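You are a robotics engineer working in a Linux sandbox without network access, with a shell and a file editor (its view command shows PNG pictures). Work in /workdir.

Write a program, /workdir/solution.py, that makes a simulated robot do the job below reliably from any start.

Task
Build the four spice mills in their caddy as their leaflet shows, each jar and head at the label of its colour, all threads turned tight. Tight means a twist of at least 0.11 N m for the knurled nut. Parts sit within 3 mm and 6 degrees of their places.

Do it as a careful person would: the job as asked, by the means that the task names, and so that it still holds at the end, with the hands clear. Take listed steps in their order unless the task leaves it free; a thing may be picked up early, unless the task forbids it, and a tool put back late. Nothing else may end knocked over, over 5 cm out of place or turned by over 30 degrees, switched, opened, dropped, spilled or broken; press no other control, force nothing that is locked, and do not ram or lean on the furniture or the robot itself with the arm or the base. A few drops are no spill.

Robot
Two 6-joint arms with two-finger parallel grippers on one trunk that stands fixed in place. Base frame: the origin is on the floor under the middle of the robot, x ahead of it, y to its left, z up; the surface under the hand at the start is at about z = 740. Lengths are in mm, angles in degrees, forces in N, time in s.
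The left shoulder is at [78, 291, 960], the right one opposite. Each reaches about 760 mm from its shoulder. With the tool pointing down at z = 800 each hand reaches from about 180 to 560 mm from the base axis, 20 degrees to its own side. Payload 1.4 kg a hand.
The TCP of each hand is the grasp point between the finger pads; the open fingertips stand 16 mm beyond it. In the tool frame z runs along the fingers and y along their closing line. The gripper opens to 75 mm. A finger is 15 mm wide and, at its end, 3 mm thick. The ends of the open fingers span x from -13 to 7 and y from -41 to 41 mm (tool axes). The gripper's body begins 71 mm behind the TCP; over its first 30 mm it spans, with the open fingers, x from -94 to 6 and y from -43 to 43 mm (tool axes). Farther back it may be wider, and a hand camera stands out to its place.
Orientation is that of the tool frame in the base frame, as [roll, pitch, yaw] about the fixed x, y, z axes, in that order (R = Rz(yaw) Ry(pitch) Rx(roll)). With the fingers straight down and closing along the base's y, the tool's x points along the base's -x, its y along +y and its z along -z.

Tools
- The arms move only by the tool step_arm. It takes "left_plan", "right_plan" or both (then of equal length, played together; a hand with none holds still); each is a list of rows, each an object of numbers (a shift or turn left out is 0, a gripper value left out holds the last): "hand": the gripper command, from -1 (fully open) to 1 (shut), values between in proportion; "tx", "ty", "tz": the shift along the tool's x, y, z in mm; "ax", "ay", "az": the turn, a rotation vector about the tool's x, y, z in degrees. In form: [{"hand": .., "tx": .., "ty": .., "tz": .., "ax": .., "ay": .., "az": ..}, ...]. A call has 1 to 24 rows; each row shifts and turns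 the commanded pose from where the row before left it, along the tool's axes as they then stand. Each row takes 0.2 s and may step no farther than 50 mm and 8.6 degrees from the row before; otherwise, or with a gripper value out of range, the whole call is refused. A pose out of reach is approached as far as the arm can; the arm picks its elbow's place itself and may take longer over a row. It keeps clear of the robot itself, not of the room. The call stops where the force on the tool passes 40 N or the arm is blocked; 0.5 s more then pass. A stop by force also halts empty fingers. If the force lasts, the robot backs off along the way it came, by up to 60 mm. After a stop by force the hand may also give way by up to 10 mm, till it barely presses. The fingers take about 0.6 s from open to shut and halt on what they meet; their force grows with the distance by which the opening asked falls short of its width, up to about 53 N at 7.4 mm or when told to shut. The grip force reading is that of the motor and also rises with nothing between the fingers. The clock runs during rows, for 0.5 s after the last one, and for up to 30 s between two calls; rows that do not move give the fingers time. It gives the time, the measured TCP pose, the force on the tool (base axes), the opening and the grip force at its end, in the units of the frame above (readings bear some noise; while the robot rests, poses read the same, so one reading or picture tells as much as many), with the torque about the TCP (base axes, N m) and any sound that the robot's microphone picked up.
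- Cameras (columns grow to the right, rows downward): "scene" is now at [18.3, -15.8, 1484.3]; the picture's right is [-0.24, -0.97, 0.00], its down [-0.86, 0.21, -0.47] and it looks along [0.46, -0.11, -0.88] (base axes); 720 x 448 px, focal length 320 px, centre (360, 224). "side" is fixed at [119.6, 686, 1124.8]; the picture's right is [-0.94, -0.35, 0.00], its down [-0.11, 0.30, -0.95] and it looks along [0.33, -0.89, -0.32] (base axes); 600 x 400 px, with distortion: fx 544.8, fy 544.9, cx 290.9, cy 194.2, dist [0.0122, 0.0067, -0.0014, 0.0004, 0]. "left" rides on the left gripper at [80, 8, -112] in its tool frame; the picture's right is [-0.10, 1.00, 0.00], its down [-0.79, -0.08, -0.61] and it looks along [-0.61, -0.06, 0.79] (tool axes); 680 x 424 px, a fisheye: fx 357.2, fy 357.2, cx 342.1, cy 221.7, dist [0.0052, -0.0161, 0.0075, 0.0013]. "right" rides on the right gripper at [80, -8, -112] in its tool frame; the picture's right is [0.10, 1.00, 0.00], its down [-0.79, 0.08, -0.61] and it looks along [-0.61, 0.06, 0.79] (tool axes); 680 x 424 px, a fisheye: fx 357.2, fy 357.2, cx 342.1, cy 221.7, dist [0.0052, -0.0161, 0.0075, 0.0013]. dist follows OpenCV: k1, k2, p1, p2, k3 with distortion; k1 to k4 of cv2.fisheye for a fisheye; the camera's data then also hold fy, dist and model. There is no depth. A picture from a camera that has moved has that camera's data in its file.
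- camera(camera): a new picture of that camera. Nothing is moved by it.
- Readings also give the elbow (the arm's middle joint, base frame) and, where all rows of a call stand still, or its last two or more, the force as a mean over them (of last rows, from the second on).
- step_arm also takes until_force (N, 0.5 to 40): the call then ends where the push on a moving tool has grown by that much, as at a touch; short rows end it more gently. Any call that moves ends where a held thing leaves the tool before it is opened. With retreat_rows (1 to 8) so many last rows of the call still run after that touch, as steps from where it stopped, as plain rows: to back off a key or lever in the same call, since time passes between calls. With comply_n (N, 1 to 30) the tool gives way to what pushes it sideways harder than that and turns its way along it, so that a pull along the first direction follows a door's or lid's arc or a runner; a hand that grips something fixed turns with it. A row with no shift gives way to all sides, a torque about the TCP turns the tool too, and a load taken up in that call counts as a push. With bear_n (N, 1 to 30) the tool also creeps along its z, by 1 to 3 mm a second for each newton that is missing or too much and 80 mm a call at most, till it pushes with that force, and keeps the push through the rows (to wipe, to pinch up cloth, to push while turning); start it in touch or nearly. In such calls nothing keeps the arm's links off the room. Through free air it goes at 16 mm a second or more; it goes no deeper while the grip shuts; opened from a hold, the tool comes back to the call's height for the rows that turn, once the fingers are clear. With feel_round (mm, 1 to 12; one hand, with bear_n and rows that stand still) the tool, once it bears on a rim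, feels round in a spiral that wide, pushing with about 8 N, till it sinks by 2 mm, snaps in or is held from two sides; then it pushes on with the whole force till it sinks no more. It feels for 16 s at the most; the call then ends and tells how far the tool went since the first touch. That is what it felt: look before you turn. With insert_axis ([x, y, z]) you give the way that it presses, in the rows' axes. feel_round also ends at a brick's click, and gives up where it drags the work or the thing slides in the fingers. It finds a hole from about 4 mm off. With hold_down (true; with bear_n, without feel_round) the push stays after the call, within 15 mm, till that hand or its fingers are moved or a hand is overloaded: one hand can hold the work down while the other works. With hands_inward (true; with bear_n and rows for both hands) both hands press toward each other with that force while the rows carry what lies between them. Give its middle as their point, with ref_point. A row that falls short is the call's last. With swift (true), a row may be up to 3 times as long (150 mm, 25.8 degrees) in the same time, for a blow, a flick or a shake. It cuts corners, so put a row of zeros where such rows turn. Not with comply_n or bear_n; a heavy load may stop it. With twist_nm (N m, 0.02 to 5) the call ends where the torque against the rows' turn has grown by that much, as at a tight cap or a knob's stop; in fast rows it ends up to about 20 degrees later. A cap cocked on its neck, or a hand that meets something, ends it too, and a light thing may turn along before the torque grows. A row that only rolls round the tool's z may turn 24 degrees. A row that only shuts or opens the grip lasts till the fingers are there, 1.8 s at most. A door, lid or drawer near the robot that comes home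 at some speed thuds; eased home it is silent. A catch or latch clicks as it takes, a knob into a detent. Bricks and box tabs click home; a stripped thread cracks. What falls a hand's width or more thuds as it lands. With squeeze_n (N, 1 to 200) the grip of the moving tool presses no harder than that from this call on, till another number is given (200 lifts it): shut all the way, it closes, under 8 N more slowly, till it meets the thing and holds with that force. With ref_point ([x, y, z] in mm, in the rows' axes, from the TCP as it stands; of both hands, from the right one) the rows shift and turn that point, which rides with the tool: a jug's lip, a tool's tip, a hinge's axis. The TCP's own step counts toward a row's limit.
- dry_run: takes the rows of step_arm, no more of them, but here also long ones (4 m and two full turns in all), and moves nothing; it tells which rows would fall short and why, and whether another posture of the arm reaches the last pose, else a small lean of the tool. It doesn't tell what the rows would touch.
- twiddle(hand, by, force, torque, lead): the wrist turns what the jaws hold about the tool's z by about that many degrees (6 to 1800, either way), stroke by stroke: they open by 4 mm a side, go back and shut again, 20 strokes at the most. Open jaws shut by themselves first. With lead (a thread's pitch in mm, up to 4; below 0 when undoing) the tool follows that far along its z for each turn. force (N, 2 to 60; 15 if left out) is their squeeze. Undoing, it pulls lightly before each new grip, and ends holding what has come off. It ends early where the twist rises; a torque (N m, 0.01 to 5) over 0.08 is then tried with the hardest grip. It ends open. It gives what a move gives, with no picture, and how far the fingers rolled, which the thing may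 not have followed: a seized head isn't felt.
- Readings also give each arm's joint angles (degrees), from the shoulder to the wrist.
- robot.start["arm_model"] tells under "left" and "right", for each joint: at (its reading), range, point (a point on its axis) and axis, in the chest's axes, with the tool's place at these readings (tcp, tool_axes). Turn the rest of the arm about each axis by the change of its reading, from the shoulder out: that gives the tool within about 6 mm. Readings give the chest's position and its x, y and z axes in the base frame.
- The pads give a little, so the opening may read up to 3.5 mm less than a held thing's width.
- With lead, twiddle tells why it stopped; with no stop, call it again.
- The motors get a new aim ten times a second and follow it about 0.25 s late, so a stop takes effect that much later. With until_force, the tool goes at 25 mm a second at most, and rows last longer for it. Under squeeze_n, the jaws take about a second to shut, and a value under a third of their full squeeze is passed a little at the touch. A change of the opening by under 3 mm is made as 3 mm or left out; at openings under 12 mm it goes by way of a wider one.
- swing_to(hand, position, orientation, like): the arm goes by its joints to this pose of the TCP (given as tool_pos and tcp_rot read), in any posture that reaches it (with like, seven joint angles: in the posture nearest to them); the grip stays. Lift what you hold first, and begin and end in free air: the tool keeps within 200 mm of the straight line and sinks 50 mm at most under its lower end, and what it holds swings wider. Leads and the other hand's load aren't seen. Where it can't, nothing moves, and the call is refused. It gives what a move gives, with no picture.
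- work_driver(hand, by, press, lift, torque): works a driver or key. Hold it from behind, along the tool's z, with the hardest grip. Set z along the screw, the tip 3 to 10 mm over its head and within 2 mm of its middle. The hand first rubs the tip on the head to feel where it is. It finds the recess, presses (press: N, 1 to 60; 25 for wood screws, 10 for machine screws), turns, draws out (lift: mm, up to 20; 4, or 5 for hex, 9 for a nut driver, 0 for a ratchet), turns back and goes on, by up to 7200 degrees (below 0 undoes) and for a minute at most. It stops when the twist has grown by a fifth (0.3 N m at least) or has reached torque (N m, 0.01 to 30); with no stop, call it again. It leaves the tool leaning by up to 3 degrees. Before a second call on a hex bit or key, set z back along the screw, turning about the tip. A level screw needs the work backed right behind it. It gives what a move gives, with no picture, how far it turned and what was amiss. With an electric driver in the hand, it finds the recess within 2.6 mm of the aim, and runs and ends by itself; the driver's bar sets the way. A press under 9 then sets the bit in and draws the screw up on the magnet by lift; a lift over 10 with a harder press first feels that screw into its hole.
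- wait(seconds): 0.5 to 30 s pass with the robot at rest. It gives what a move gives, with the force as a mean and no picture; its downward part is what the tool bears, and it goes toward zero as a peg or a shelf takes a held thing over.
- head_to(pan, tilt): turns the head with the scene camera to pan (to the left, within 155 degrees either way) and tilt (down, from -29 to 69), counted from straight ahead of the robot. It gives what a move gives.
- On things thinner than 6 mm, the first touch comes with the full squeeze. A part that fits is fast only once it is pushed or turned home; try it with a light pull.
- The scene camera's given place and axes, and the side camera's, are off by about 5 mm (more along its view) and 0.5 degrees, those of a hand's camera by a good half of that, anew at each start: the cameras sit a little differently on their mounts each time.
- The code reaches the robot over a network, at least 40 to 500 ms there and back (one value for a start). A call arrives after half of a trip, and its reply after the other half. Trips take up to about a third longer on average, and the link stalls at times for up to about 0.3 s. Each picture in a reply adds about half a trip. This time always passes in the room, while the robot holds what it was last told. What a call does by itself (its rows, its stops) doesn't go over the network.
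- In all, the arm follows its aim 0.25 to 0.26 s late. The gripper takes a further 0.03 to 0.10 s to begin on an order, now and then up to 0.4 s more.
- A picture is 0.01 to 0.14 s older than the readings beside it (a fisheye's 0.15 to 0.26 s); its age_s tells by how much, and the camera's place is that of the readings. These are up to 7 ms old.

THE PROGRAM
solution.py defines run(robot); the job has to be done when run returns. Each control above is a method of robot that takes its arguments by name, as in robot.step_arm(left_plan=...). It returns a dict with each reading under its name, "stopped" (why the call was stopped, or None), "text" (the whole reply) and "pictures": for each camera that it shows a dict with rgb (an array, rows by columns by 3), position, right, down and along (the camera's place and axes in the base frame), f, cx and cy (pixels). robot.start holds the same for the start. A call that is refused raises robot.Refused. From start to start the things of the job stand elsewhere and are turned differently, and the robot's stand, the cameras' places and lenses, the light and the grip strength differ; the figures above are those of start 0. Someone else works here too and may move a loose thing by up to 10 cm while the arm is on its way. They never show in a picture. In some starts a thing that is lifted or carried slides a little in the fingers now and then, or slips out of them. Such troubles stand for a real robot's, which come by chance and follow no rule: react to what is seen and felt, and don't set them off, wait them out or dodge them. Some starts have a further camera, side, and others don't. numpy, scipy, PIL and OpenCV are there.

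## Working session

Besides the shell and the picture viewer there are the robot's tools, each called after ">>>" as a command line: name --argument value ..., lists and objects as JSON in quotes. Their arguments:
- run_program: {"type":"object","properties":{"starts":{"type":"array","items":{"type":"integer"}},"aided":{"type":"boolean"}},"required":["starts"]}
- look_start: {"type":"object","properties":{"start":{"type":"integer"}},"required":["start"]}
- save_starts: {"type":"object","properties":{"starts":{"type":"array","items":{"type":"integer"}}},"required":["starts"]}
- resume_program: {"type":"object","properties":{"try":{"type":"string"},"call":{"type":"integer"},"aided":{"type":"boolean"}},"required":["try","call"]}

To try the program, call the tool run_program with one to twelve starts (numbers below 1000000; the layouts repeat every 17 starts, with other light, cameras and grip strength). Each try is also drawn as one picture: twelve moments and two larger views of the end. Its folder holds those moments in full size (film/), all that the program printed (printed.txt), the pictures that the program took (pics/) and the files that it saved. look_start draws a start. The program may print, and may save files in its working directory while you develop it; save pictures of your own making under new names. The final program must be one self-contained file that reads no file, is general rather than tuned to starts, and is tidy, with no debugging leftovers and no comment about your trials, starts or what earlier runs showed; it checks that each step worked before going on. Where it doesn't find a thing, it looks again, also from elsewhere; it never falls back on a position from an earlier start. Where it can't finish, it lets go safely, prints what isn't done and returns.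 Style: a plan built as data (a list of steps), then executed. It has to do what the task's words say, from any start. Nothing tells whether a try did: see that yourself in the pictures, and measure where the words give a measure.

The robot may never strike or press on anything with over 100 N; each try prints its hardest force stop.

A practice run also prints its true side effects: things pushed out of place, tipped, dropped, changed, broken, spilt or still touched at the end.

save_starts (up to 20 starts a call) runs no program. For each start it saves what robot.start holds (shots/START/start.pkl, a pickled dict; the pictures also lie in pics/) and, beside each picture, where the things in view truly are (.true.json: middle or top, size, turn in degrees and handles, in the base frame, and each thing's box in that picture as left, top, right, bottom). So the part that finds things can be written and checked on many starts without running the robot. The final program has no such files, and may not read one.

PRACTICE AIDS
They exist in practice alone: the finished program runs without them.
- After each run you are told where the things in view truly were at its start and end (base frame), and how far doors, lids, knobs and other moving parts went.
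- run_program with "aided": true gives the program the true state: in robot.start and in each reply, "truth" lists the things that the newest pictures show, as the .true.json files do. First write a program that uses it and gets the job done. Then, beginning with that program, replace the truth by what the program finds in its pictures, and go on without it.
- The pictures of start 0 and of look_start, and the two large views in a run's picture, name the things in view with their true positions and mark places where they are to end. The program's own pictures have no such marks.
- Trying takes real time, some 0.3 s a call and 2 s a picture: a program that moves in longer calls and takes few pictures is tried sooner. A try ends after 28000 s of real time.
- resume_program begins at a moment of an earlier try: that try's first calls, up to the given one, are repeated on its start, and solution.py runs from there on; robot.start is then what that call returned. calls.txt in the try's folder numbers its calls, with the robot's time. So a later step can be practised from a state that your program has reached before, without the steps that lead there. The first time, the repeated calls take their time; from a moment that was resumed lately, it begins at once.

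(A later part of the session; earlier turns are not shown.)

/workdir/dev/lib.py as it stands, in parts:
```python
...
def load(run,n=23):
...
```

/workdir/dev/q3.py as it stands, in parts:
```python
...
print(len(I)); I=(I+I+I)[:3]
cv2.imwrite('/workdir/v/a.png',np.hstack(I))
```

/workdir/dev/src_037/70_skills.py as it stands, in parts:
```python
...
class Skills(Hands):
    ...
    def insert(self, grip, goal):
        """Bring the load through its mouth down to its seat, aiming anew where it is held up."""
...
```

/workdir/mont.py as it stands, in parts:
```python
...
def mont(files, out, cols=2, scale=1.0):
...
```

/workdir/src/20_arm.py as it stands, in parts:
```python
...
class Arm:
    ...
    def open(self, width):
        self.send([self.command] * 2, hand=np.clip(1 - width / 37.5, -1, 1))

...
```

>>> run_program --starts '[61,62,63,64,65,66,67,68,69,70,71,72]'

```text
start 61: the program ran to its end; ended at 2607 s after 1384 calls; force stops 0; side effects: none; picture: runs/037_start61/film.png
truly, at the start (base frame, mm): sea salt mill jar middle [445.0, 122.0, 800.0], turned 48.0 degrees; grinding ring middle [624.0, 152.0, 748.0], turned -141.0 degrees; grinding cone middle [626.0, 85.0, 753.0], turned -112.0 degrees; blue mill head middle [603.0, -496.0, 755.0], turned 45.0 degrees; pink salt mill jar middle [510.0, 37.0, 800.0], turned 169.0 degrees; grinding ring middle [377.0, -416.0, 748.0], turned 161.0 degrees; grinding cone middle [473.0, -130.0, 753.0], turned 145.0 degrees; red mill head middle [457.0, -411.0, 755.0], turned -92.0 degrees; pepper mill jar middle [710.0, 101.0, 800.0], turned -134.0 degrees; grinding ring middle [608.0, -425.0, 748.0], turned 130.0 degrees; grinding cone middle [412.0, -315.0, 753.0], turned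 127.0 degrees; black mill head middle [417.0, -486.0, 755.0], turned 25.0 degrees; dill seed mill jar middle [408.0, 25.0, 800.0], turned 22.0 degrees; grinding ring middle [469.0, -333.0, 748.0], turned -61.0 degrees; grinding cone middle [473.0, -193.0, 753.0], turned 128.0 degrees; green mill head middle [539.0, -390.0, 755.0], turned -90.0 degrees
truly, at the end (base frame, mm): sea salt mill jar middle [575.0, -60.0, 812.0], turned -2.0 degrees; grinding ring middle [575.0, -60.0, 845.0], turned -170.0 degrees; grinding cone middle [575.0, -59.0, 850.0], turned -132.0 degrees; blue mill head middle [574.0, -60.0, 850.0], turned 149.0 degrees; pink salt mill jar middle [575.0, -138.0, 812.0], turned 88.0 degrees; grinding ring middle [575.0, -294.0, 845.0], turned -168.0 degrees; grinding cone middle [575.0, -138.0, 850.0], turned 136.0 degrees; red mill head middle [575.0, -139.0, 850.0], turned -24.0 degrees; pepper mill jar middle [575.0, -216.0, 812.0], turned 178.0 degrees; grinding ring middle [575.0, -138.0, 845.0], turned 159.0 degrees; grinding cone middle [575.0, -216.0, 850.0], turned 133.0 degrees; black mill head middle [575.0, -216.0, 850.0], turned 124.0 degrees; dill seed mill jar middle [575.0, -294.0, 812.0], turned -2.0 degrees; grinding ring middle [575.0, -216.0, 845.0], turned -43.0 degrees; grinding cone middle [575.0, -294.0, 850.0], turned 110.0 degrees; green mill head middle [575.0, -294.0, 850.0], turned -68.0 degrees
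mount: a pose lies out of the right arm's reach
The green mill's nut is tight at 0.31 N m.
The black mill's nut is tight at 0.25 N m.
The red mill's nut is tight at 0.32 N m.
The blue mill's nut is tight at 0.35 N m.
All four mills are built and their nuts are tight.

start 62: the program ran to its end; ended at 2575 s after 1358 calls; force stops 0; side effects: none; picture: runs/037_start62/film.png
truly, at the start (base frame, mm): sea salt mill jar middle [417.0, 250.0, 800.0], turned -106.0 degrees; grinding ring middle [507.0, 172.0, 748.0], turned -180.0 degrees; grinding cone middle [432.0, -100.0, 753.0], turned -2.0 degrees; blue mill head middle [526.0, -367.0, 755.0], turned -168.0 degrees; pink salt mill jar middle [439.0, 170.0, 800.0], turned -112.0 degrees; grinding ring middle [369.0, -128.0, 748.0], turned 107.0 degrees; grinding cone middle [362.0, 184.0, 753.0], turned -93.0 degrees; red mill head middle [421.0, -297.0, 755.0], turned -142.0 degrees; pepper mill jar middle [517.0, 249.0, 800.0], turned -6.0 degrees; grinding ring middle [314.0, -275.0, 748.0], turned -132.0 degrees; grinding cone middle [316.0, -32.0, 753.0], turned 11.0 degrees; black mill head middle [419.0, -383.0, 755.0], turned -161.0 degrees; dill seed mill jar middle [369.0, 66.0, 800.0], turned -137.0 degrees; grinding ring middle [364.0, -27.0, 748.0], turned -125.0 degrees; grinding cone middle [593.0, -108.0, 753.0], turned 126.0 degrees; green mill head middle [523.0, -290.0, 755.0], turned 162.0 degrees
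truly, at the end (base frame, mm): sea salt mill jar middle [525.0, 40.0, 812.0], turned -92.0 degrees; grinding ring middle [525.0, 40.0, 845.0], turned 167.0 degrees; grinding cone middle [525.0, -38.0, 850.0], turned -5.0 degrees; blue mill head middle [526.0, 40.0, 850.0], turned -81.0 degrees; pink salt mill jar middle [525.0, -38.0, 812.0], turned -92.0 degrees; grinding ring middle [525.0, -38.0, 845.0], turned 103.0 degrees; grinding cone middle [525.0, 39.0, 850.0], turned -106.0 degrees; red mill head middle [524.0, -38.0, 850.0], turned -96.0 degrees; pepper mill jar middle [525.0, -116.0, 812.0], turned -92.0 degrees; grinding ring middle [525.0, -194.0, 845.0], turned -120.0 degrees; grinding cone middle [525.0, -194.0, 850.0], turned 17.0 degrees; black mill head middle [525.0, -117.0, 850.0], turned -116.0 degrees; dill seed mill jar middle [525.0, -194.0, 812.0], turned 178.0 degrees; grinding ring middle [525.0, -116.0, 845.0], turned -149.0 degrees; grinding cone middle [525.0, -116.0, 850.0], turned 147.0 degrees; green mill head middle [525.0, -194.0, 850.0], turned -171.0 degrees
tighten: the right arm was stopped: stopped in row 1 (right hand): the held thing left the tool; the commanded pose is now the measured one
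The green mill's nut is tight at 0.21 N m.
The black mill's nut is tight at 0.33 N m.
The red mill's nut is tight at 0.35 N m.
The blue mill's nut is tight at 0.43 N m.
All four mills are built and their nuts are tight.

start 63: the program ran to its end; ended at 2490 s after 1231 calls; force stops 0; side effects: none; picture: runs/037_start63/film.png
truly, at the start (base frame, mm): sea salt mill jar middle [305.0, 87.0, 800.0], turned 48.0 degrees; grinding ring middle [377.0, -95.0, 748.0], turned 147.0 degrees; grinding cone middle [442.0, 90.0, 753.0], turned 20.0 degrees; blue mill head middle [541.0, -514.0, 755.0], turned 88.0 degrees; pink salt mill jar middle [514.0, -23.0, 800.0], turned 91.0 degrees; grinding ring middle [371.0, -163.0, 748.0], turned -93.0 degrees; grinding cone middle [544.0, 33.0, 753.0], turned -47.0 degrees; red mill head middle [313.0, -439.0, 755.0], turned 3.0 degrees; pepper mill jar middle [599.0, 63.0, 800.0], turned 80.0 degrees; grinding ring middle [424.0, -532.0, 748.0], turned -31.0 degrees; grinding cone middle [337.0, -26.0, 753.0], turned 45.0 degrees; black mill head middle [335.0, -528.0, 755.0], turned 6.0 degrees; dill seed mill jar middle [441.0, 5.0, 800.0], turned 8.0 degrees; grinding ring middle [323.0, -271.0, 748.0], turned 170.0 degrees; grinding cone middle [528.0, -459.0, 753.0], turned -152.0 degrees; green mill head middle [452.0, -455.0, 755.0], turned -23.0 degrees
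truly, at the end (base frame, mm): sea salt mill jar middle [475.0, -110.0, 812.0], turned -2.0 degrees; grinding ring middle [474.0, -266.0, 845.0], turned 86.0 degrees; blue mill head middle [474.0, -110.0, 850.0], turned 130.0 degrees; pink salt mill jar middle [475.0, -188.0, 812.0], turned 88.0 degrees; grinding ring middle [475.0, -110.0, 845.0], turned -108.0 degrees; red mill head middle [474.0, -188.0, 850.0], turned 48.0 degrees; pepper mill jar middle [475.0, -266.0, 812.0], turned 88.0 degrees; grinding ring middle [474.0, -344.0, 845.0], turned -3.0 degrees; grinding cone middle [475.0, -266.0, 850.0], turned 5.0 degrees; black mill head middle [475.0, -266.0, 850.0], turned 46.0 degrees; dill seed mill jar middle [475.0, -344.0, 812.0], turned -2.0 degrees; grinding ring middle [475.0, -188.0, 845.0], turned 176.0 degrees; grinding cone middle [475.0, -111.0, 850.0], turned -126.0 degrees; green mill head middle [475.0, -344.0, 850.0], turned -8.0 degrees; knurled nut middle [475.0, -344.0, 872.0], turned -135.0 degrees; knurled nut middle [475.0, -188.0, 872.0], turned -46.0 degrees
mount: the right arm was stopped: stopped in row 6 (right hand): the held thing left the tool; the commanded pose is now the measured one
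mount: the right arm was stopped: stopped in row 3 (right hand): the held thing left the tool; the commanded pose is now the measured one
The green mill's nut is tight at 0.35 N m.
tighten: the fingers did not get hold of the nut
The blue mill's nut is tight at 0.20 N m.
The red mill's nut is tight at 0.17 N m.
mount: the right arm was stopped: stopped in row 8 (right hand): the held thing left the tool; the commanded pose is now the measured one
The black mill's nut is tight at 0.23 N m.
All four mills are built and their nuts are tight.

start 64: the program ran to its end; ended at 2618 s after 1220 calls; force stops 0; side effects: none; picture: runs/037_start64/film.png
truly, at the start (base frame, mm): sea salt mill jar middle [327.0, 194.0, 800.0], turned -111.0 degrees; grinding ring middle [632.0, 241.0, 748.0], turned -9.0 degrees; grinding cone middle [540.0, -82.0, 753.0], turned 27.0 degrees; blue mill head middle [564.0, -415.0, 755.0], turned -89.0 degrees; pink salt mill jar middle [445.0, 77.0, 800.0], turned -57.0 degrees; grinding ring middle [294.0, 62.0, 748.0], turned 54.0 degrees; grinding cone middle [453.0, 199.0, 753.0], turned -161.0 degrees; red mill head middle [317.0, -276.0, 755.0], turned -171.0 degrees; pepper mill jar middle [484.0, 147.0, 800.0], turned -1.0 degrees; grinding ring middle [338.0, -181.0, 748.0], turned -62.0 degrees; grinding cone middle [352.0, 11.0, 753.0], turned -97.0 degrees; black mill head middle [323.0, -357.0, 755.0], turned -65.0 degrees; dill seed mill jar middle [365.0, 102.0, 800.0], turned -80.0 degrees; grinding ring middle [442.0, -412.0, 748.0], turned 104.0 degrees; grinding cone middle [355.0, -95.0, 753.0], turned -143.0 degrees; green mill head middle [413.0, -344.0, 755.0], turned 58.0 degrees
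truly, at the end (base frame, mm): sea salt mill jar middle [475.0, -10.0, 812.0], turned 178.0 degrees; grinding ring middle [475.0, -10.0, 845.0], turned -40.0 degrees; grinding cone middle [475.0, -88.0, 850.0], turned 53.0 degrees; blue mill head middle [475.0, -10.0, 850.0], turned -31.0 degrees; pink salt mill jar middle [475.0, -88.0, 812.0], turned -92.0 degrees; grinding ring middle [475.0, -88.0, 845.0], turned 22.0 degrees; grinding cone middle [475.0, -10.0, 850.0], turned 174.0 degrees; red mill head middle [475.0, -88.0, 850.0], turned -164.0 degrees; pepper mill jar middle [475.0, -166.0, 812.0], turned -92.0 degrees; grinding ring middle [475.0, -244.0, 845.0], turned -79.0 degrees; grinding cone middle [475.0, -166.0, 850.0], turned -131.0 degrees; black mill head middle [475.0, -166.0, 850.0], turned -38.0 degrees; dill seed mill jar middle [475.0, -244.0, 812.0], turned -92.0 degrees; grinding ring middle [475.0, -166.0, 845.0], turned 132.0 degrees; grinding cone middle [475.0, -244.0, 850.0], turned -163.0 degrees; green mill head middle [475.0, -244.0, 850.0], turned 73.0 degrees
mount: the left arm was stopped: stopped in row 6 (left hand): the held thing left the tool; the commanded pose is now the measured one
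The black mill's nut is tight at 0.38 N m.
The red mill's nut is tight at 0.26 N m.
The green mill's nut is tight at 0.23 N m.
The blue mill's nut is tight at 0.25 N m.
All four mills are built and their nuts are tight.

start 65: the program ran to its end; ended at 1268 s after 420 calls; force stops 0; side effects: sm jar pink on the floor; picture: runs/037_start65/film.png
truly, at the start (base frame, mm): sea salt mill jar middle [320.0, 226.0, 800.0], turned -96.0 degrees; grinding ring middle [505.0, 207.0, 748.0], turned 92.0 degrees; grinding cone middle [280.0, 125.0, 753.0], turned -161.0 degrees; blue mill head middle [516.0, -405.0, 755.0], turned -70.0 degrees; pink salt mill jar middle [440.0, 166.0, 800.0], turned -14.0 degrees; grinding ring middle [295.0, 19.0, 748.0], turned 4.0 degrees; grinding cone middle [433.0, 228.0, 753.0], turned 175.0 degrees; red mill head middle [348.0, -222.0, 755.0], turned 12.0 degrees; pepper mill jar middle [632.0, 222.0, 800.0], turned -57.0 degrees; grinding ring middle [319.0, -38.0, 748.0], turned -80.0 degrees; grinding cone middle [523.0, -313.0, 753.0], turned 99.0 degrees; black mill head middle [362.0, -393.0, 755.0], turned 2.0 degrees; dill seed mill jar middle [351.0, 150.0, 800.0], turned -79.0 degrees; grinding ring middle [340.0, -138.0, 748.0], turned -99.0 degrees; grinding cone middle [541.0, -243.0, 753.0], turned -30.0 degrees; green mill head middle [435.0, -289.0, 755.0], turned -75.0 degrees
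truly, at the end (base frame, mm): sea salt mill jar middle [476.0, 40.0, 812.0], turned -90.0 degrees; grinding ring middle [505.0, 207.0, 748.0], turned 92.0 degrees; grinding cone middle [280.0, 125.0, 753.0], turned -161.0 degrees; blue mill head middle [516.0, -405.0, 755.0], turned -70.0 degrees; pink salt mill jar middle [260.0, 670.0, 22.0], turned -174.0 degrees; grinding ring middle [295.0, 19.0, 748.0], turned 4.0 degrees; grinding cone middle [433.0, 228.0, 753.0], turned 175.0 degrees; red mill head middle [348.0, -222.0, 755.0], turned 12.0 degrees; pepper mill jar middle [475.0, -115.0, 812.0], turned -90.0 degrees; grinding ring middle [319.0, -38.0, 748.0], turned -80.0 degrees; grinding cone middle [523.0, -313.0, 753.0], turned 99.0 degrees; black mill head middle [362.0, -393.0, 755.0], turned 2.0 degrees; dill seed mill jar middle [475.0, -195.0, 812.0], turned 180.0 degrees; grinding ring middle [340.0, -138.0, 748.0], turned -99.0 degrees; grinding cone middle [541.0, -243.0, 753.0], turned -30.0 degrees; green mill head middle [435.0, -289.0, 755.0], turned -75.0 degrees
mount: the red jar has swung in the fingers
mount: the red jar has swung in the fingers
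mount: the left arm was stopped: stopped in row 24 (left hand): the held thing left the tool; the commanded pose is now the measured one
mount: the red jar cannot be found
mount: there is no way to stand the red jar on the table
mount: there is no way to stand the red jar on the table
mount: there is no way to stand the red jar on the table
mount: there is no way to stand the red jar on the table
mount: there is no way to stand the red jar on the table
mount: there is no way to stand the red jar on the table
mount: there is no way to stand the red jar on the table
Giving up: there is no way to stand the red jar on the table
Not done: the blue mill's ring, the blue mill's cone, the blue mill's head, the blue mill's nut, the red mill's jar, the red mill's ring, the red mill's cone, the red mill's head, the red mill's nut, the black mill's ring, the black mill's cone, the black mill's head, the black mill's nut, the green mill's ring, the green mill's cone, the green mill's head, the green mill's nut

start 66: the program ran to its end; ended at 3140 s after 1634 calls; force stops 0; side effects: none; picture: runs/037_start66/film.png
truly, at the start (base frame, mm): sea salt mill jar middle [397.0, 168.0, 800.0], turned 98.0 degrees; grinding ring middle [478.0, -117.0, 748.0], turned -130.0 degrees; grinding cone middle [390.0, 7.0, 753.0], turned 38.0 degrees; blue mill head middle [733.0, -407.0, 755.0], turned -47.0 degrees; pink salt mill jar middle [508.0, 85.0, 800.0], turned -102.0 degrees; grinding ring middle [612.0, -328.0, 748.0], turned 115.0 degrees; grinding cone middle [518.0, 148.0, 753.0], turned -170.0 degrees; red mill head middle [430.0, -307.0, 755.0], turned -91.0 degrees; pepper mill jar middle [605.0, 121.0, 800.0], turned -6.0 degrees;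 grinding ring middle [388.0, -157.0, 748.0], turned -120.0 degrees; grinding cone middle [560.0, 221.0, 753.0], turned 10.0 degrees; black mill head middle [423.0, -413.0, 755.0], turned -111.0 degrees; dill seed mill jar middle [411.0, 72.0, 800.0], turned 77.0 degrees; grinding ring middle [477.0, -222.0, 748.0], turned -117.0 degrees; grinding cone middle [607.0, 61.0, 753.0], turned -26.0 degrees; green mill head middle [582.0, -401.0, 755.0], turned -115.0 degrees
truly, at the end (base frame, mm): sea salt mill jar middle [575.0, -10.0, 812.0], turned -2.0 degrees; grinding ring middle [575.0, -11.0, 845.0], turned -125.0 degrees; grinding cone middle [575.0, -165.0, 850.0], turned -3.0 degrees; blue mill head middle [575.0, -10.0, 850.0], turned 85.0 degrees; pink salt mill jar middle [575.0, -88.0, 812.0], turned 178.0 degrees; grinding ring middle [575.0, -244.0, 845.0], turned 114.0 degrees; grinding cone middle [575.0, -88.0, 850.0], turned 167.0 degrees; red mill head middle [575.0, -88.0, 850.0], turned 30.0 degrees; pepper mill jar middle [575.0, -166.0, 812.0], turned -92.0 degrees; grinding ring middle [575.0, -88.0, 845.0], turned -128.0 degrees; grinding cone middle [576.0, -244.0, 850.0], turned -48.0 degrees; black mill head middle [575.0, -166.0, 850.0], turned -32.0 degrees; dill seed mill jar middle [575.0, -244.0, 812.0], turned -2.0 degrees; grinding ring middle [575.0, -166.0, 845.0], turned -131.0 degrees; grinding cone middle [575.0, -10.0, 850.0], turned -31.0 degrees; green mill head middle [575.0, -244.0, 850.0], turned -73.0 degrees
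tighten: the fingers did not get hold of the nut
The green mill's nut is tight at 0.30 N m.
The black mill's nut is tight at 0.24 N m.
The blue mill's nut is tight at 0.37 N m.
tighten: the right arm was stopped: stopped in row 2 (right hand): the held thing left the tool; the commanded pose is now the measured one
The red mill's nut is tight at 0.26 N m.
All four mills are built and their nuts are tight.

start 67: the program ran to its end; ended at 2375 s after 1205 calls; force stops 0; side effects: none; picture: runs/037_start67/film.png
truly, at the start (base frame, mm): sea salt mill jar middle [400.0, 209.0, 800.0], turned -140.0 degrees; grinding ring middle [357.0, 42.0, 748.0], turned -113.0 degrees; grinding cone middle [357.0, 149.0, 753.0], turned -116.0 degrees; blue mill head middle [577.0, -423.0, 755.0], turned 72.0 degrees; pink salt mill jar middle [509.0, 140.0, 800.0], turned -106.0 degrees; grinding ring middle [441.0, -113.0, 748.0], turned -86.0 degrees; grinding cone middle [337.0, -179.0, 753.0], turned 172.0 degrees; red mill head middle [381.0, -346.0, 755.0], turned -39.0 degrees; pepper mill jar middle [488.0, 214.0, 800.0], turned -10.0 degrees; grinding ring middle [376.0, -100.0, 748.0], turned -96.0 degrees; grinding cone middle [387.0, -155.0, 753.0], turned -21.0 degrees; black mill head middle [361.0, -428.0, 755.0], turned -136.0 degrees; dill seed mill jar middle [418.0, 117.0, 800.0], turned -121.0 degrees; grinding ring middle [425.0, -270.0, 748.0], turned 57.0 degrees; grinding cone middle [340.0, -257.0, 753.0], turned -99.0 degrees; green mill head middle [477.0, -340.0, 755.0], turned -91.0 degrees
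truly, at the end (base frame, mm): sea salt mill jar middle [526.0, -10.0, 812.0], turned -90.0 degrees; grinding ring middle [526.0, -244.0, 845.0], turned -158.0 degrees; grinding cone middle [525.0, -87.0, 850.0], turned -152.0 degrees; blue mill head middle [525.0, -11.0, 850.0], turned 113.0 degrees; pink salt mill jar middle [525.0, -88.0, 812.0], turned -180.0 degrees; grinding ring middle [525.0, -10.0, 845.0], turned -86.0 degrees; grinding cone middle [525.0, -10.0, 850.0], turned -128.0 degrees; red mill head middle [524.0, -88.0, 850.0], turned -8.0 degrees; pepper mill jar middle [524.0, -165.0, 812.0], turned -90.0 degrees; grinding ring middle [524.0, -166.0, 845.0], turned -111.0 degrees; grinding cone middle [525.0, -165.0, 850.0], turned -26.0 degrees; black mill head middle [524.0, -165.0, 850.0], turned -106.0 degrees; dill seed mill jar middle [526.0, -244.0, 812.0], turned 180.0 degrees; grinding ring middle [525.0, -88.0, 845.0], turned 71.0 degrees; grinding cone middle [525.0, -244.0, 850.0], turned -103.0 degrees; green mill head middle [525.0, -244.0, 851.0], turned -92.0 degrees
mount: the cone is not where it was
mount: the right arm was stopped: stopped in row 5 (right hand): the held thing left the tool; the commanded pose is now the measured one
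mount: the nut does not take its thread
mount: the nut has swung in the fingers
mount: the nut cannot be found
mount: the nut has swung in the fingers
mount: the nut cannot be found
mount: the nut has swung in the fingers
Giving up: the nut has swung in the fingers
Not done: the blue mill's nut, the red mill's nut, the black mill's nut, tightening the green mill's nut

start 68: the program ran to its end; ended at 2392 s after 1252 calls; force stops 0; side effects: none; picture: runs/037_start68/film.png
truly, at the start (base frame, mm): sea salt mill jar middle [302.0, 121.0, 800.0], turned 19.0 degrees; grinding ring middle [317.0, -74.0, 748.0], turned 53.0 degrees; grinding cone middle [381.0, 158.0, 753.0], turned 89.0 degrees; blue mill head middle [507.0, -450.0, 755.0], turned 173.0 degrees; pink salt mill jar middle [440.0, 61.0, 800.0], turned 29.0 degrees; grinding ring middle [293.0, -205.0, 748.0], turned 17.0 degrees; grinding cone middle [387.0, -94.0, 753.0], turned -2.0 degrees; red mill head middle [327.0, -434.0, 755.0], turned -162.0 degrees; pepper mill jar middle [486.0, 155.0, 800.0], turned 94.0 degrees; grinding ring middle [366.0, -200.0, 748.0], turned -107.0 degrees; grinding cone middle [383.0, -154.0, 753.0], turned -85.0 degrees; black mill head middle [300.0, -509.0, 755.0], turned -161.0 degrees; dill seed mill jar middle [315.0, 30.0, 800.0], turned -5.0 degrees; grinding ring middle [351.0, -328.0, 748.0], turned 72.0 degrees; grinding cone middle [344.0, -263.0, 753.0], turned -92.0 degrees; green mill head middle [433.0, -405.0, 755.0], turned -177.0 degrees
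truly, at the end (base frame, mm): sea salt mill jar middle [475.0, -60.0, 812.0], turned 88.0 degrees; grinding ring middle [475.0, -216.0, 845.0], turned 23.0 degrees; grinding cone middle [475.0, -61.0, 850.0], turned 65.0 degrees; blue mill head middle [475.0, -60.0, 850.0], turned -133.0 degrees; pink salt mill jar middle [475.0, -138.0, 812.0], turned -2.0 degrees; grinding ring middle [475.0, -60.0, 845.0], turned 1.0 degrees; grinding cone middle [475.0, -216.0, 850.0], turned -64.0 degrees; red mill head middle [475.0, -138.0, 850.0], turned -115.0 degrees; pepper mill jar middle [475.0, -216.0, 812.0], turned -2.0 degrees; grinding ring middle [475.0, -294.0, 845.0], turned -125.0 degrees; grinding cone middle [475.0, -294.0, 850.0], turned -155.0 degrees; black mill head middle [475.0, -216.0, 850.0], turned -67.0 degrees; dill seed mill jar middle [475.0, -294.0, 812.0], turned -92.0 degrees; grinding ring middle [475.0, -138.0, 845.0], turned 99.0 degrees; grinding cone middle [475.0, -138.0, 850.0], turned -83.0 degrees; green mill head middle [475.0, -294.0, 850.0], turned -165.0 degrees
mount: the green jar does not go in
mount: the ring is not where it was
The green mill's nut is tight at 0.20 N m.
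The blue mill's nut is tight at 0.25 N m.
mount: the fingers do not get down to the nut
The black mill's nut is tight at 0.33 N m.
The red mill's nut is tight at 0.20 N m.
All four mills are built and their nuts are tight.

start 69: the program ran to its end; ended at 2287 s after 1167 calls; force stops 0; side effects: none; picture: runs/037_start69/film.png
truly, at the start (base frame, mm): sea salt mill jar middle [361.0, 144.0, 800.0], turned 45.0 degrees; grinding ring middle [380.0, -309.0, 748.0], turned 94.0 degrees; grinding cone middle [295.0, -306.0, 753.0], turned -55.0 degrees; blue mill head middle [507.0, -446.0, 755.0], turned -69.0 degrees; pink salt mill jar middle [348.0, -35.0, 800.0], turned -69.0 degrees; grinding ring middle [518.0, 128.0, 748.0], turned -19.0 degrees; grinding cone middle [280.0, 99.0, 753.0], turned 15.0 degrees; red mill head middle [339.0, -367.0, 755.0], turned -84.0 degrees; pepper mill jar middle [590.0, 111.0, 800.0], turned -30.0 degrees; grinding ring middle [373.0, -256.0, 748.0], turned 7.0 degrees; grinding cone middle [469.0, 35.0, 753.0], turned -21.0 degrees; black mill head middle [354.0, -459.0, 755.0], turned 63.0 degrees; dill seed mill jar middle [338.0, 41.0, 800.0], turned -99.0 degrees; grinding ring middle [329.0, -144.0, 748.0], turned -120.0 degrees; grinding cone middle [274.0, -157.0, 753.0], turned -64.0 degrees; green mill head middle [434.0, -430.0, 755.0], turned -77.0 degrees
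truly, at the end (base frame, mm): sea salt mill jar middle [475.0, -60.0, 812.0], turned -2.0 degrees; grinding ring middle [475.0, -216.0, 845.0], turned 103.0 degrees; grinding cone middle [476.0, -293.0, 850.0], turned -40.0 degrees; blue mill head middle [475.0, -59.0, 850.0], turned -25.0 degrees; pink salt mill jar middle [475.0, -138.0, 812.0], turned -92.0 degrees; grinding ring middle [475.0, -60.0, 845.0], turned -34.0 degrees; grinding cone middle [476.0, -138.0, 850.0], turned -20.0 degrees; red mill head middle [476.0, -138.0, 850.0], turned -48.0 degrees; pepper mill jar middle [475.0, -216.0, 812.0], turned -92.0 degrees; grinding ring middle [475.0, -138.0, 845.0], turned -17.0 degrees; grinding cone middle [476.0, -60.0, 850.0], turned -33.0 degrees; black mill head middle [476.0, -216.0, 850.0], turned 103.0 degrees; dill seed mill jar middle [475.0, -294.0, 812.0], turned 178.0 degrees; grinding ring middle [475.0, -294.0, 845.0], turned -150.0 degrees; grinding cone middle [475.0, -215.0, 850.0], turned -99.0 degrees; green mill head middle [476.0, -294.0, 850.0], turned -54.0 degrees
clear_way: the nut is not where it was
The red mill's nut is tight at 0.30 N m.
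The green mill's nut is tight at 0.28 N m.
The blue mill's nut is tight at 0.41 N m.
The black mill's nut is tight at 0.23 N m.
All four mills are built and their nuts are tight.

start 70: the program ran to its end; ended at 2304 s after 1205 calls; force stops 0; side effects: none; picture: runs/037_start70/film.png
truly, at the start (base frame, mm): sea salt mill jar middle [369.0, 230.0, 800.0], turned -165.0 degrees; grinding ring middle [497.0, 142.0, 748.0], turned -157.0 degrees; grinding cone middle [538.0, 33.0, 753.0], turned -177.0 degrees; blue mill head middle [450.0, -376.0, 755.0], turned 143.0 degrees; pink salt mill jar middle [412.0, 151.0, 800.0], turned 157.0 degrees; grinding ring middle [320.0, -44.0, 748.0], turned 82.0 degrees; grinding cone middle [314.0, 9.0, 753.0], turned -162.0 degrees; red mill head middle [345.0, -250.0, 755.0], turned -139.0 degrees; pepper mill jar middle [551.0, 221.0, 800.0], turned 40.0 degrees; grinding ring middle [278.0, 204.0, 748.0], turned 2.0 degrees; grinding cone middle [374.0, 73.0, 753.0], turned -110.0 degrees; black mill head middle [333.0, -391.0, 755.0], turned 69.0 degrees; dill seed mill jar middle [303.0, 73.0, 800.0], turned -88.0 degrees; grinding ring middle [385.0, -177.0, 748.0], turned -67.0 degrees; grinding cone middle [317.0, -176.0, 753.0], turned -4.0 degrees; green mill head middle [470.0, -295.0, 755.0], turned -81.0 degrees
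truly, at the end (base frame, mm): sea salt mill jar middle [475.0, 40.0, 812.0], turned 178.0 degrees; grinding ring middle [475.0, 40.0, 845.0], turned -171.0 degrees; grinding cone middle [474.0, -38.0, 850.0], turned 119.0 degrees; blue mill head middle [475.0, 40.0, 850.0], turned 168.0 degrees; pink salt mill jar middle [475.0, -38.0, 812.0], turned 88.0 degrees; grinding ring middle [475.0, -194.0, 845.0], turned 48.0 degrees; grinding cone middle [475.0, -116.0, 850.0], turned 167.0 degrees; red mill head middle [474.0, -38.0, 850.0], turned -118.0 degrees; pepper mill jar middle [475.0, -116.0, 812.0], turned -2.0 degrees; grinding ring middle [475.0, -116.0, 845.0], turned -38.0 degrees; grinding cone middle [475.0, 40.0, 850.0], turned -105.0 degrees; black mill head middle [475.0, -116.0, 850.0], turned 118.0 degrees; dill seed mill jar middle [475.0, -194.0, 812.0], turned 178.0 degrees; grinding ring middle [475.0, -38.0, 845.0], turned -99.0 degrees; grinding cone middle [475.0, -194.0, 850.0], turned -13.0 degrees; green mill head middle [475.0, -195.0, 850.0], turned -67.0 degrees
The black mill's nut is tight at 0.28 N m.
The green mill's nut is tight at 0.29 N m.
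The blue mill's nut is tight at 0.33 N m.
The red mill's nut is tight at 0.33 N m.
All four mills are built and their nuts are tight.

start 71: the program ran to its end; ended at 1862 s after 892 calls; force stops 0; side effects: sm head sea on the floor; picture: runs/037_start71/film.png
truly, at the start (base frame, mm): sea salt mill jar middle [422.0, 143.0, 800.0], turned 80.0 degrees; grinding ring middle [620.0, 40.0, 748.0], turned -88.0 degrees; grinding cone middle [408.0, -339.0, 753.0], turned 151.0 degrees; blue mill head middle [715.0, -457.0, 755.0], turned -18.0 degrees; pink salt mill jar middle [537.0, 77.0, 800.0], turned 5.0 degrees; grinding ring middle [687.0, 133.0, 748.0], turned 143.0 degrees; grinding cone middle [372.0, 54.0, 753.0], turned 146.0 degrees; red mill head middle [432.0, -410.0, 755.0], turned 168.0 degrees; pepper mill jar middle [579.0, 164.0, 800.0], turned -89.0 degrees; grinding ring middle [413.0, -262.0, 748.0], turned 3.0 degrees; grinding cone middle [453.0, -345.0, 753.0], turned -119.0 degrees; black mill head middle [393.0, -509.0, 755.0], turned 12.0 degrees; dill seed mill jar middle [434.0, 60.0, 800.0], turned -81.0 degrees; grinding ring middle [626.0, -413.0, 748.0], turned -48.0 degrees; grinding cone middle [415.0, -21.0, 753.0], turned 178.0 degrees; green mill head middle [521.0, -400.0, 755.0], turned -157.0 degrees
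truly, at the end (base frame, mm): sea salt mill jar middle [574.0, -60.0, 812.0], turned 0.0 degrees; grinding ring middle [575.0, -294.0, 845.0], turned -133.0 degrees; grinding cone middle [575.0, -216.0, 850.0], turned 159.0 degrees; blue mill head middle [235.0, -2387.0, 23.0], turned -50.0 degrees; pink salt mill jar middle [575.0, -137.0, 812.0], turned -90.0 degrees; grinding ring middle [574.0, -60.0, 845.0], turned 104.0 degrees; grinding cone middle [575.0, -295.0, 850.0], turned 117.0 degrees; red mill head middle [575.0, -137.0, 850.0], turned -162.0 degrees; pepper mill jar middle [575.0, -215.0, 812.0], turned 180.0 degrees; grinding ring middle [575.0, -215.0, 845.0], turned -1.0 degrees; grinding cone middle [574.0, -137.0, 850.0], turned -96.0 degrees; black mill head middle [575.0, -216.0, 850.0], turned 116.0 degrees; dill seed mill jar middle [576.0, -294.0, 812.0], turned -90.0 degrees; grinding ring middle [575.0, -137.0, 845.0], turned -27.0 degrees; grinding cone middle [575.0, -60.0, 850.0], turned 163.0 degrees; green mill head middle [575.0, -294.0, 850.0], turned -142.0 degrees
mount: the right arm was stopped: stopped in row 6 (right hand): the held thing left the tool; the commanded pose is now the measured one
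mount: the blue head cannot be found
mount: there is no way to stand the blue head on the table
mount: there is no way to stand the blue head on the table
mount: there is no way to stand the blue head on the table
mount: there is no way to stand the blue head on the table
mount: there is no way to stand the blue head on the table
Giving up: there is no way to stand the blue head on the table
Not done: the blue mill's head, the blue mill's nut, the red mill's nut, the black mill's nut, the green mill's nut

start 72: the program ran to its end; ended at 3019 s after 1272 calls; force stops 0; side effects: none; picture: runs/037_start72/film.png
truly, at the start (base frame, mm): sea salt mill jar middle [316.0, 284.0, 800.0], turned -82.0 degrees; grinding ring middle [385.0, 291.0, 748.0], turned -137.0 degrees; grinding cone middle [248.0, 294.0, 753.0], turned -148.0 degrees; blue mill head middle [478.0, -317.0, 755.0], turned 157.0 degrees; pink salt mill jar middle [436.0, 175.0, 800.0], turned -95.0 degrees; grinding ring middle [268.0, -96.0, 748.0], turned -115.0 degrees; grinding cone middle [236.0, 245.0, 753.0], turned 98.0 degrees; red mill head middle [307.0, -225.0, 755.0], turned -88.0 degrees; pepper mill jar middle [519.0, 289.0, 800.0], turned -60.0 degrees; grinding ring middle [288.0, -14.0, 748.0], turned 128.0 degrees; grinding cone middle [317.0, 93.0, 753.0], turned -103.0 degrees; black mill head middle [285.0, -323.0, 755.0], turned 49.0 degrees; dill seed mill jar middle [297.0, 195.0, 800.0], turned -72.0 degrees; grinding ring middle [338.0, -105.0, 748.0], turned -84.0 degrees; grinding cone middle [335.0, -158.0, 753.0], turned 166.0 degrees; green mill head middle [390.0, -293.0, 755.0], turned -109.0 degrees
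truly, at the end (base frame, mm): sea salt mill jar middle [425.0, 90.0, 812.0], turned -92.0 degrees; grinding ring middle [424.0, 12.0, 845.0], turned -177.0 degrees; grinding cone middle [424.0, 90.0, 850.0], turned -108.0 degrees; blue mill head middle [425.0, 90.0, 850.0], turned -164.0 degrees; pink salt mill jar middle [425.0, 12.0, 812.0], turned -92.0 degrees; grinding ring middle [424.0, 90.0, 845.0], turned -88.0 degrees; grinding cone middle [424.0, 12.0, 850.0], turned 131.0 degrees; red mill head middle [425.0, 13.0, 850.0], turned -73.0 degrees; pepper mill jar middle [425.0, -66.0, 812.0], turned -92.0 degrees; grinding ring middle [425.0, -144.0, 845.0], turned 95.0 degrees; grinding cone middle [425.0, -66.0, 850.0], turned -128.0 degrees; black mill head middle [425.0, -66.0, 850.0], turned 120.0 degrees; dill seed mill jar middle [425.0, -144.0, 812.0], turned 178.0 degrees; grinding ring middle [425.0, -66.0, 845.0], turned -92.0 degrees; grinding cone middle [425.0, -144.0, 850.0], turned 131.0 degrees; green mill head middle [425.0, -144.0, 850.0], turned -89.0 degrees
mount: the black jar does not go in
The blue mill's nut is tight at 0.28 N m.
The red mill's nut is tight at 0.25 N m.
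mount: the nut is not where it was
The black mill's nut is tight at 0.26 N m.
mount: the right arm was stopped: stopped in row 13 (right hand): the held thing left the tool; the commanded pose is now the measured one
mount: the right arm was stopped: stopped in row 19 (right hand): the arm was blocked (arm near the robot's body); the commanded pose is now the measured one
The green mill's nut is tight at 0.38 N m.
All four mills are built and their nuts are tight.
```

```bash
cd /workdir; ls runs/037_start65 runs/037_start65/film; ls runs/037_start65/pics | wc -l; ls runs/037_start65/pics | tail -3; sed -n '1,6p' runs/037_start65/calls.txt; cat runs/037_start65/printed.txt | head -5
```

```text
runs/037_start65:
calls.txt
film
film.png
pics
printed.txt
solution.py

runs/037_start65/film:
00_0s.png
01_49s.png
02_75s.png
03_150s.png
04_220s.png
05_286s.png
06_405s.png
07_502s.png
08_692s.png
09_972s.png
10_1094s.png
11_1268s.png
266
454_right.png
461_right.json
461_right.png
1 0.9 s swing_to
2 4.7 s step_arm
3 5.7 s swing_to
4 10.2 s step_arm
5 12.8 s step_arm
6 13.1 s camera
mount: the red jar has swung in the fingers
mount: the red jar has swung in the fingers
mount: the left arm was stopped: stopped in row 24 (left hand): the held thing left the tool; the commanded pose is now the measured one
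mount: the red jar cannot be found
mount: there is no way to stand the red jar on the table
```

View /workdir/runs/037_start65/film.png

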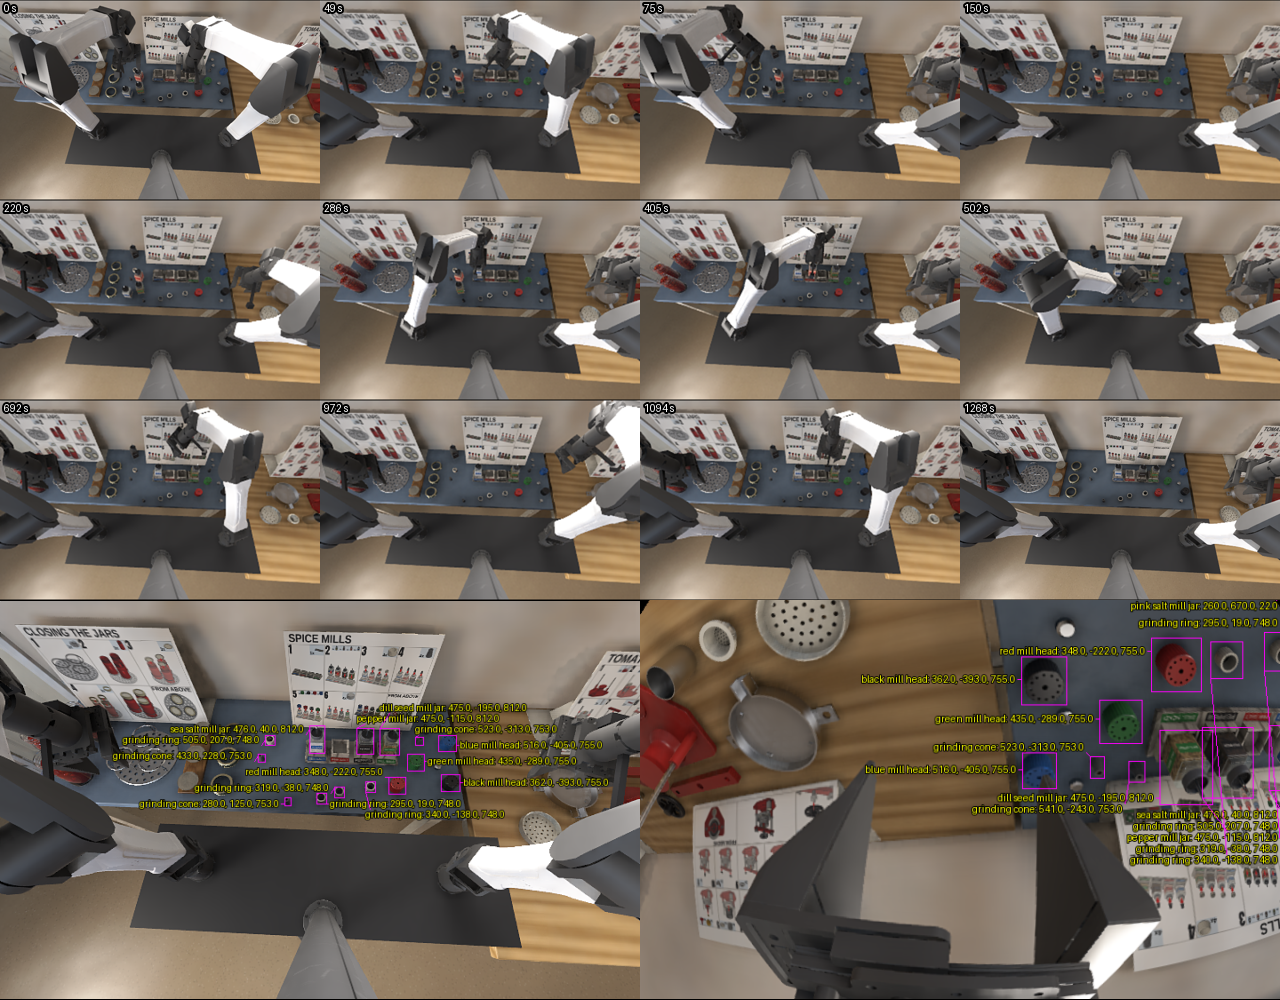

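```bash
cd /workdir && ls runs/037_start65/pics/*.png | sed 's/.*\///; s/.png//' | tr '\n' ' ' | cut -c300-1500; echo; cat runs/037_start65/pics/461_right.json | head -c 600; echo; awk '$1>=195 && $1<=300' runs/037_start65/calls.txt | awk '{printf "%s:%s:%s ", $1,$2,substr($4,1,4)}'; cat mont.py
```

```text
ght 091_right 094_right 097_right 099_right 101_right 104_right 109_left 111_left 113_left 120_left 124_left 126_left 137_left 146_right 148_right 150_right 162_right 165_right 167_right 175_right 182_left 184_left 186_left 196_left 199_left 201_left 208_left 210_left 214_left 216_left 219_left 222_left 226_left 228_left 231_left 235_left 239_left 242_left 244_left 247_left 249_left 251_left 255_right 259_right 261_right 263_right 266_right 269_right 273_right 276_right 279_right 281_right 286_left 289_left 293_right 295_right 297_right 299_right 304_left 307_left 311_right 314_right 316_right 319_right 324_left 327_left 330_left 334_left 337_left 341_left 344_left 346_left 351_left 353_left 356_left 358_left 364_right 370_left 372_left 375_left 378_left 381_left 385_left 388_left 390_left 394_right 396_right 399_right 404_left 406_left 408_left 418_left 420_left 422_left 436_right 438_right 440_right 449_right 452_right 454_right 461_right 

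{"position": [388.7, -124.5, 957.9], "right": [-0.1068, 0.9943, -0.0091], "down": [0.7496, 0.0865, 0.6563], "along": [0.6533, 0.0632, -0.7545], "f": 357.2, "cx": 342.1, "cy": 221.7, "fy": 357.2, "dist": [0.0052, -0.0161, 0.0075, 0.0013], "model": "fisheye", "age_s": 0.178}
195:494.9:step 196:495.1:came 197:501.0:step 198:502.0:step 199:502.3:came 200:525.3:step 201:529.3:step 202:529.6:came 203:535.5:step 204:537.5:step 205:537.8:came 206:543.5:step 207:543.8:came 208:559.6:step 209:559.9:came 210:561.7:step 211:562.0:came 212:563.8:step 213:564.1:came 214:581.7:step 215:582.7:swin 216:585.7:step 217:586.0:came 218:591.9:step 219:593.2:step 220:593.5:came 221:597.0:step 222:597.2:came 223:600.5:step 224:600.8:came 225:606.6:step 226:610.5:step 227:610.8:came 228:616.6:step 229:617.6:step 230:617.9:came 231:623.8:step 232:627.4:step 233:627.7:came 234:633.6:step 235:636.6:step 236:636.9:came 237:642.8:step 238:644.8:step 239:645.1:came 240:650.2:step 241:650.5:came 242:655.9:step 243:656.9:swin 244:662.4:step 245:662.7:came 246:668.5:step 247:669.7:step 248:670.0:came 249:674.8:step 250:675.8:swin 251:679.7:step 252:680.0:came 253:685.2:step 254:685.5:came 255:688.1:step 256:688.4:came 257:691.2:step 258:691.5:came 259:696.8:step 260:697.8:swin 261:703.0:step 262:703.3:came 263:709.2:step 264:711.0:step 265:711.3:came 266:721.1:step 267:722.1:swin 268:726.7:step 269:727.0:came 270:731.6:step 271:731.9:came 272:736.3:step 273:736.6:came 274:745.2:step 275:750.2:step 276:750.5:came 277:756.4:step 278:760.4:step 279:761.4:swin 280:765.3:step 281:765.6:came 282:771.4:step 283:771.7:came 284:807.4:step 285:810.5:step 286:810.8:came 287:816.7:step 288:821.7:step 289:822.0:came 290:827.9:step 291:831.3:step 292:831.6:came 293:867.4:step 294:872.2:step 295:872.5:came 296:878.5:step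 297:881.6:step 298:881.9:came 299:887.8:step 300:888.1:came import sys, cv2, numpy as np
def mont(files, out, cols=2, scale=1.0):
    ims=[cv2.imread(f) if isinstance(f,str) else f for f in files]
    ims=[cv2.resize(i,None,fx=scale,fy=scale,interpolation=cv2.INTER_CUBIC) for i in ims]
    h=max(i.shape[0] for i in ims); w=max(i.shape[1] for i in ims)
    rows=(len(ims)+cols-1)//cols
    M=np.zeros((rows*h,cols*w,3),np.uint8)
    for k,i in enumerate(ims):
        M[k//cols*h:k//cols*h+i.shape[0],k%cols*w:k%cols*w+i.shape[1]]=i
    cv2.imwrite(out,M)
if __name__=='__main__':
    mont(sys.argv[4:],sys.argv[1],int(sys.argv[2]),float(sys.argv[3]))
```

```bash
cd /workdir && awk '$1>=160 && $1<=196' runs/037_start65/calls.txt | awk '{printf "%s:%s:%s ", $1,$2,substr($4,1,4)}'; cat > dev/pm.py <<'EOF'
# pm.py RUN_startS first last [cols scale] : montage of the program's pictures, turned upright
import sys,glob,cv2,json,numpy as np
sys.path.insert(0,'/workdir'); from mont import mont
I=[]
for f in sorted(glob.glob(f'/workdir/runs/{sys.argv[1]}/pics/*.png'),key=lambda f:int(f.split('/')[-1].split('_')[0])):
    n=int(f.split('/')[-1].split('_')[0])
    if int(sys.argv[2])<=n<=int(sys.argv[3]):
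        im=cv2.imread(f)[::-1,::-1][:340,130:550].copy(); im=(255*(im/255.)**.7).astype(np.uint8); d=json.load(open(f[:-3]+'json'))
        cv2.putText(im,f"{f.split('/')[-1][:-4]} {np.round(d['position']).astype(int).tolist()}",(3,16),0,.55,(0,255,0),2); I.append(im)
mont(I,'/workdir/v/a.png',int(sys.argv[4]) if len(sys.argv)>4 else 4,float(sys.argv[5]) if len(sys.argv)>5 else .75)
EOF
python dev/pm.py 037_start65 182 222
```

```text
160:395.2:step 161:397.8:step 162:399.6:step 163:404.5:step 164:404.8:came 165:407.4:step 166:413.6:step 167:413.9:came 168:416.1:step 169:416.4:came 170:419.4:step 171:426.2:step 172:427.2:swin 173:428.8:step 174:434.4:step 175:434.7:came 176:439.6:step 177:439.9:came 178:445.9:step 179:448.9:step 180:449.2:came 181:454.3:step 182:454.6:came 183:461.5:step 184:462.7:step 185:463.0:came 186:468.9:step 187:469.9:step 188:470.2:came 189:476.1:step 190:477.5:step 191:477.9:came 192:483.7:step 193:484.0:came 194:490.1:step 195:494.9:step 196:495.1:came 
```

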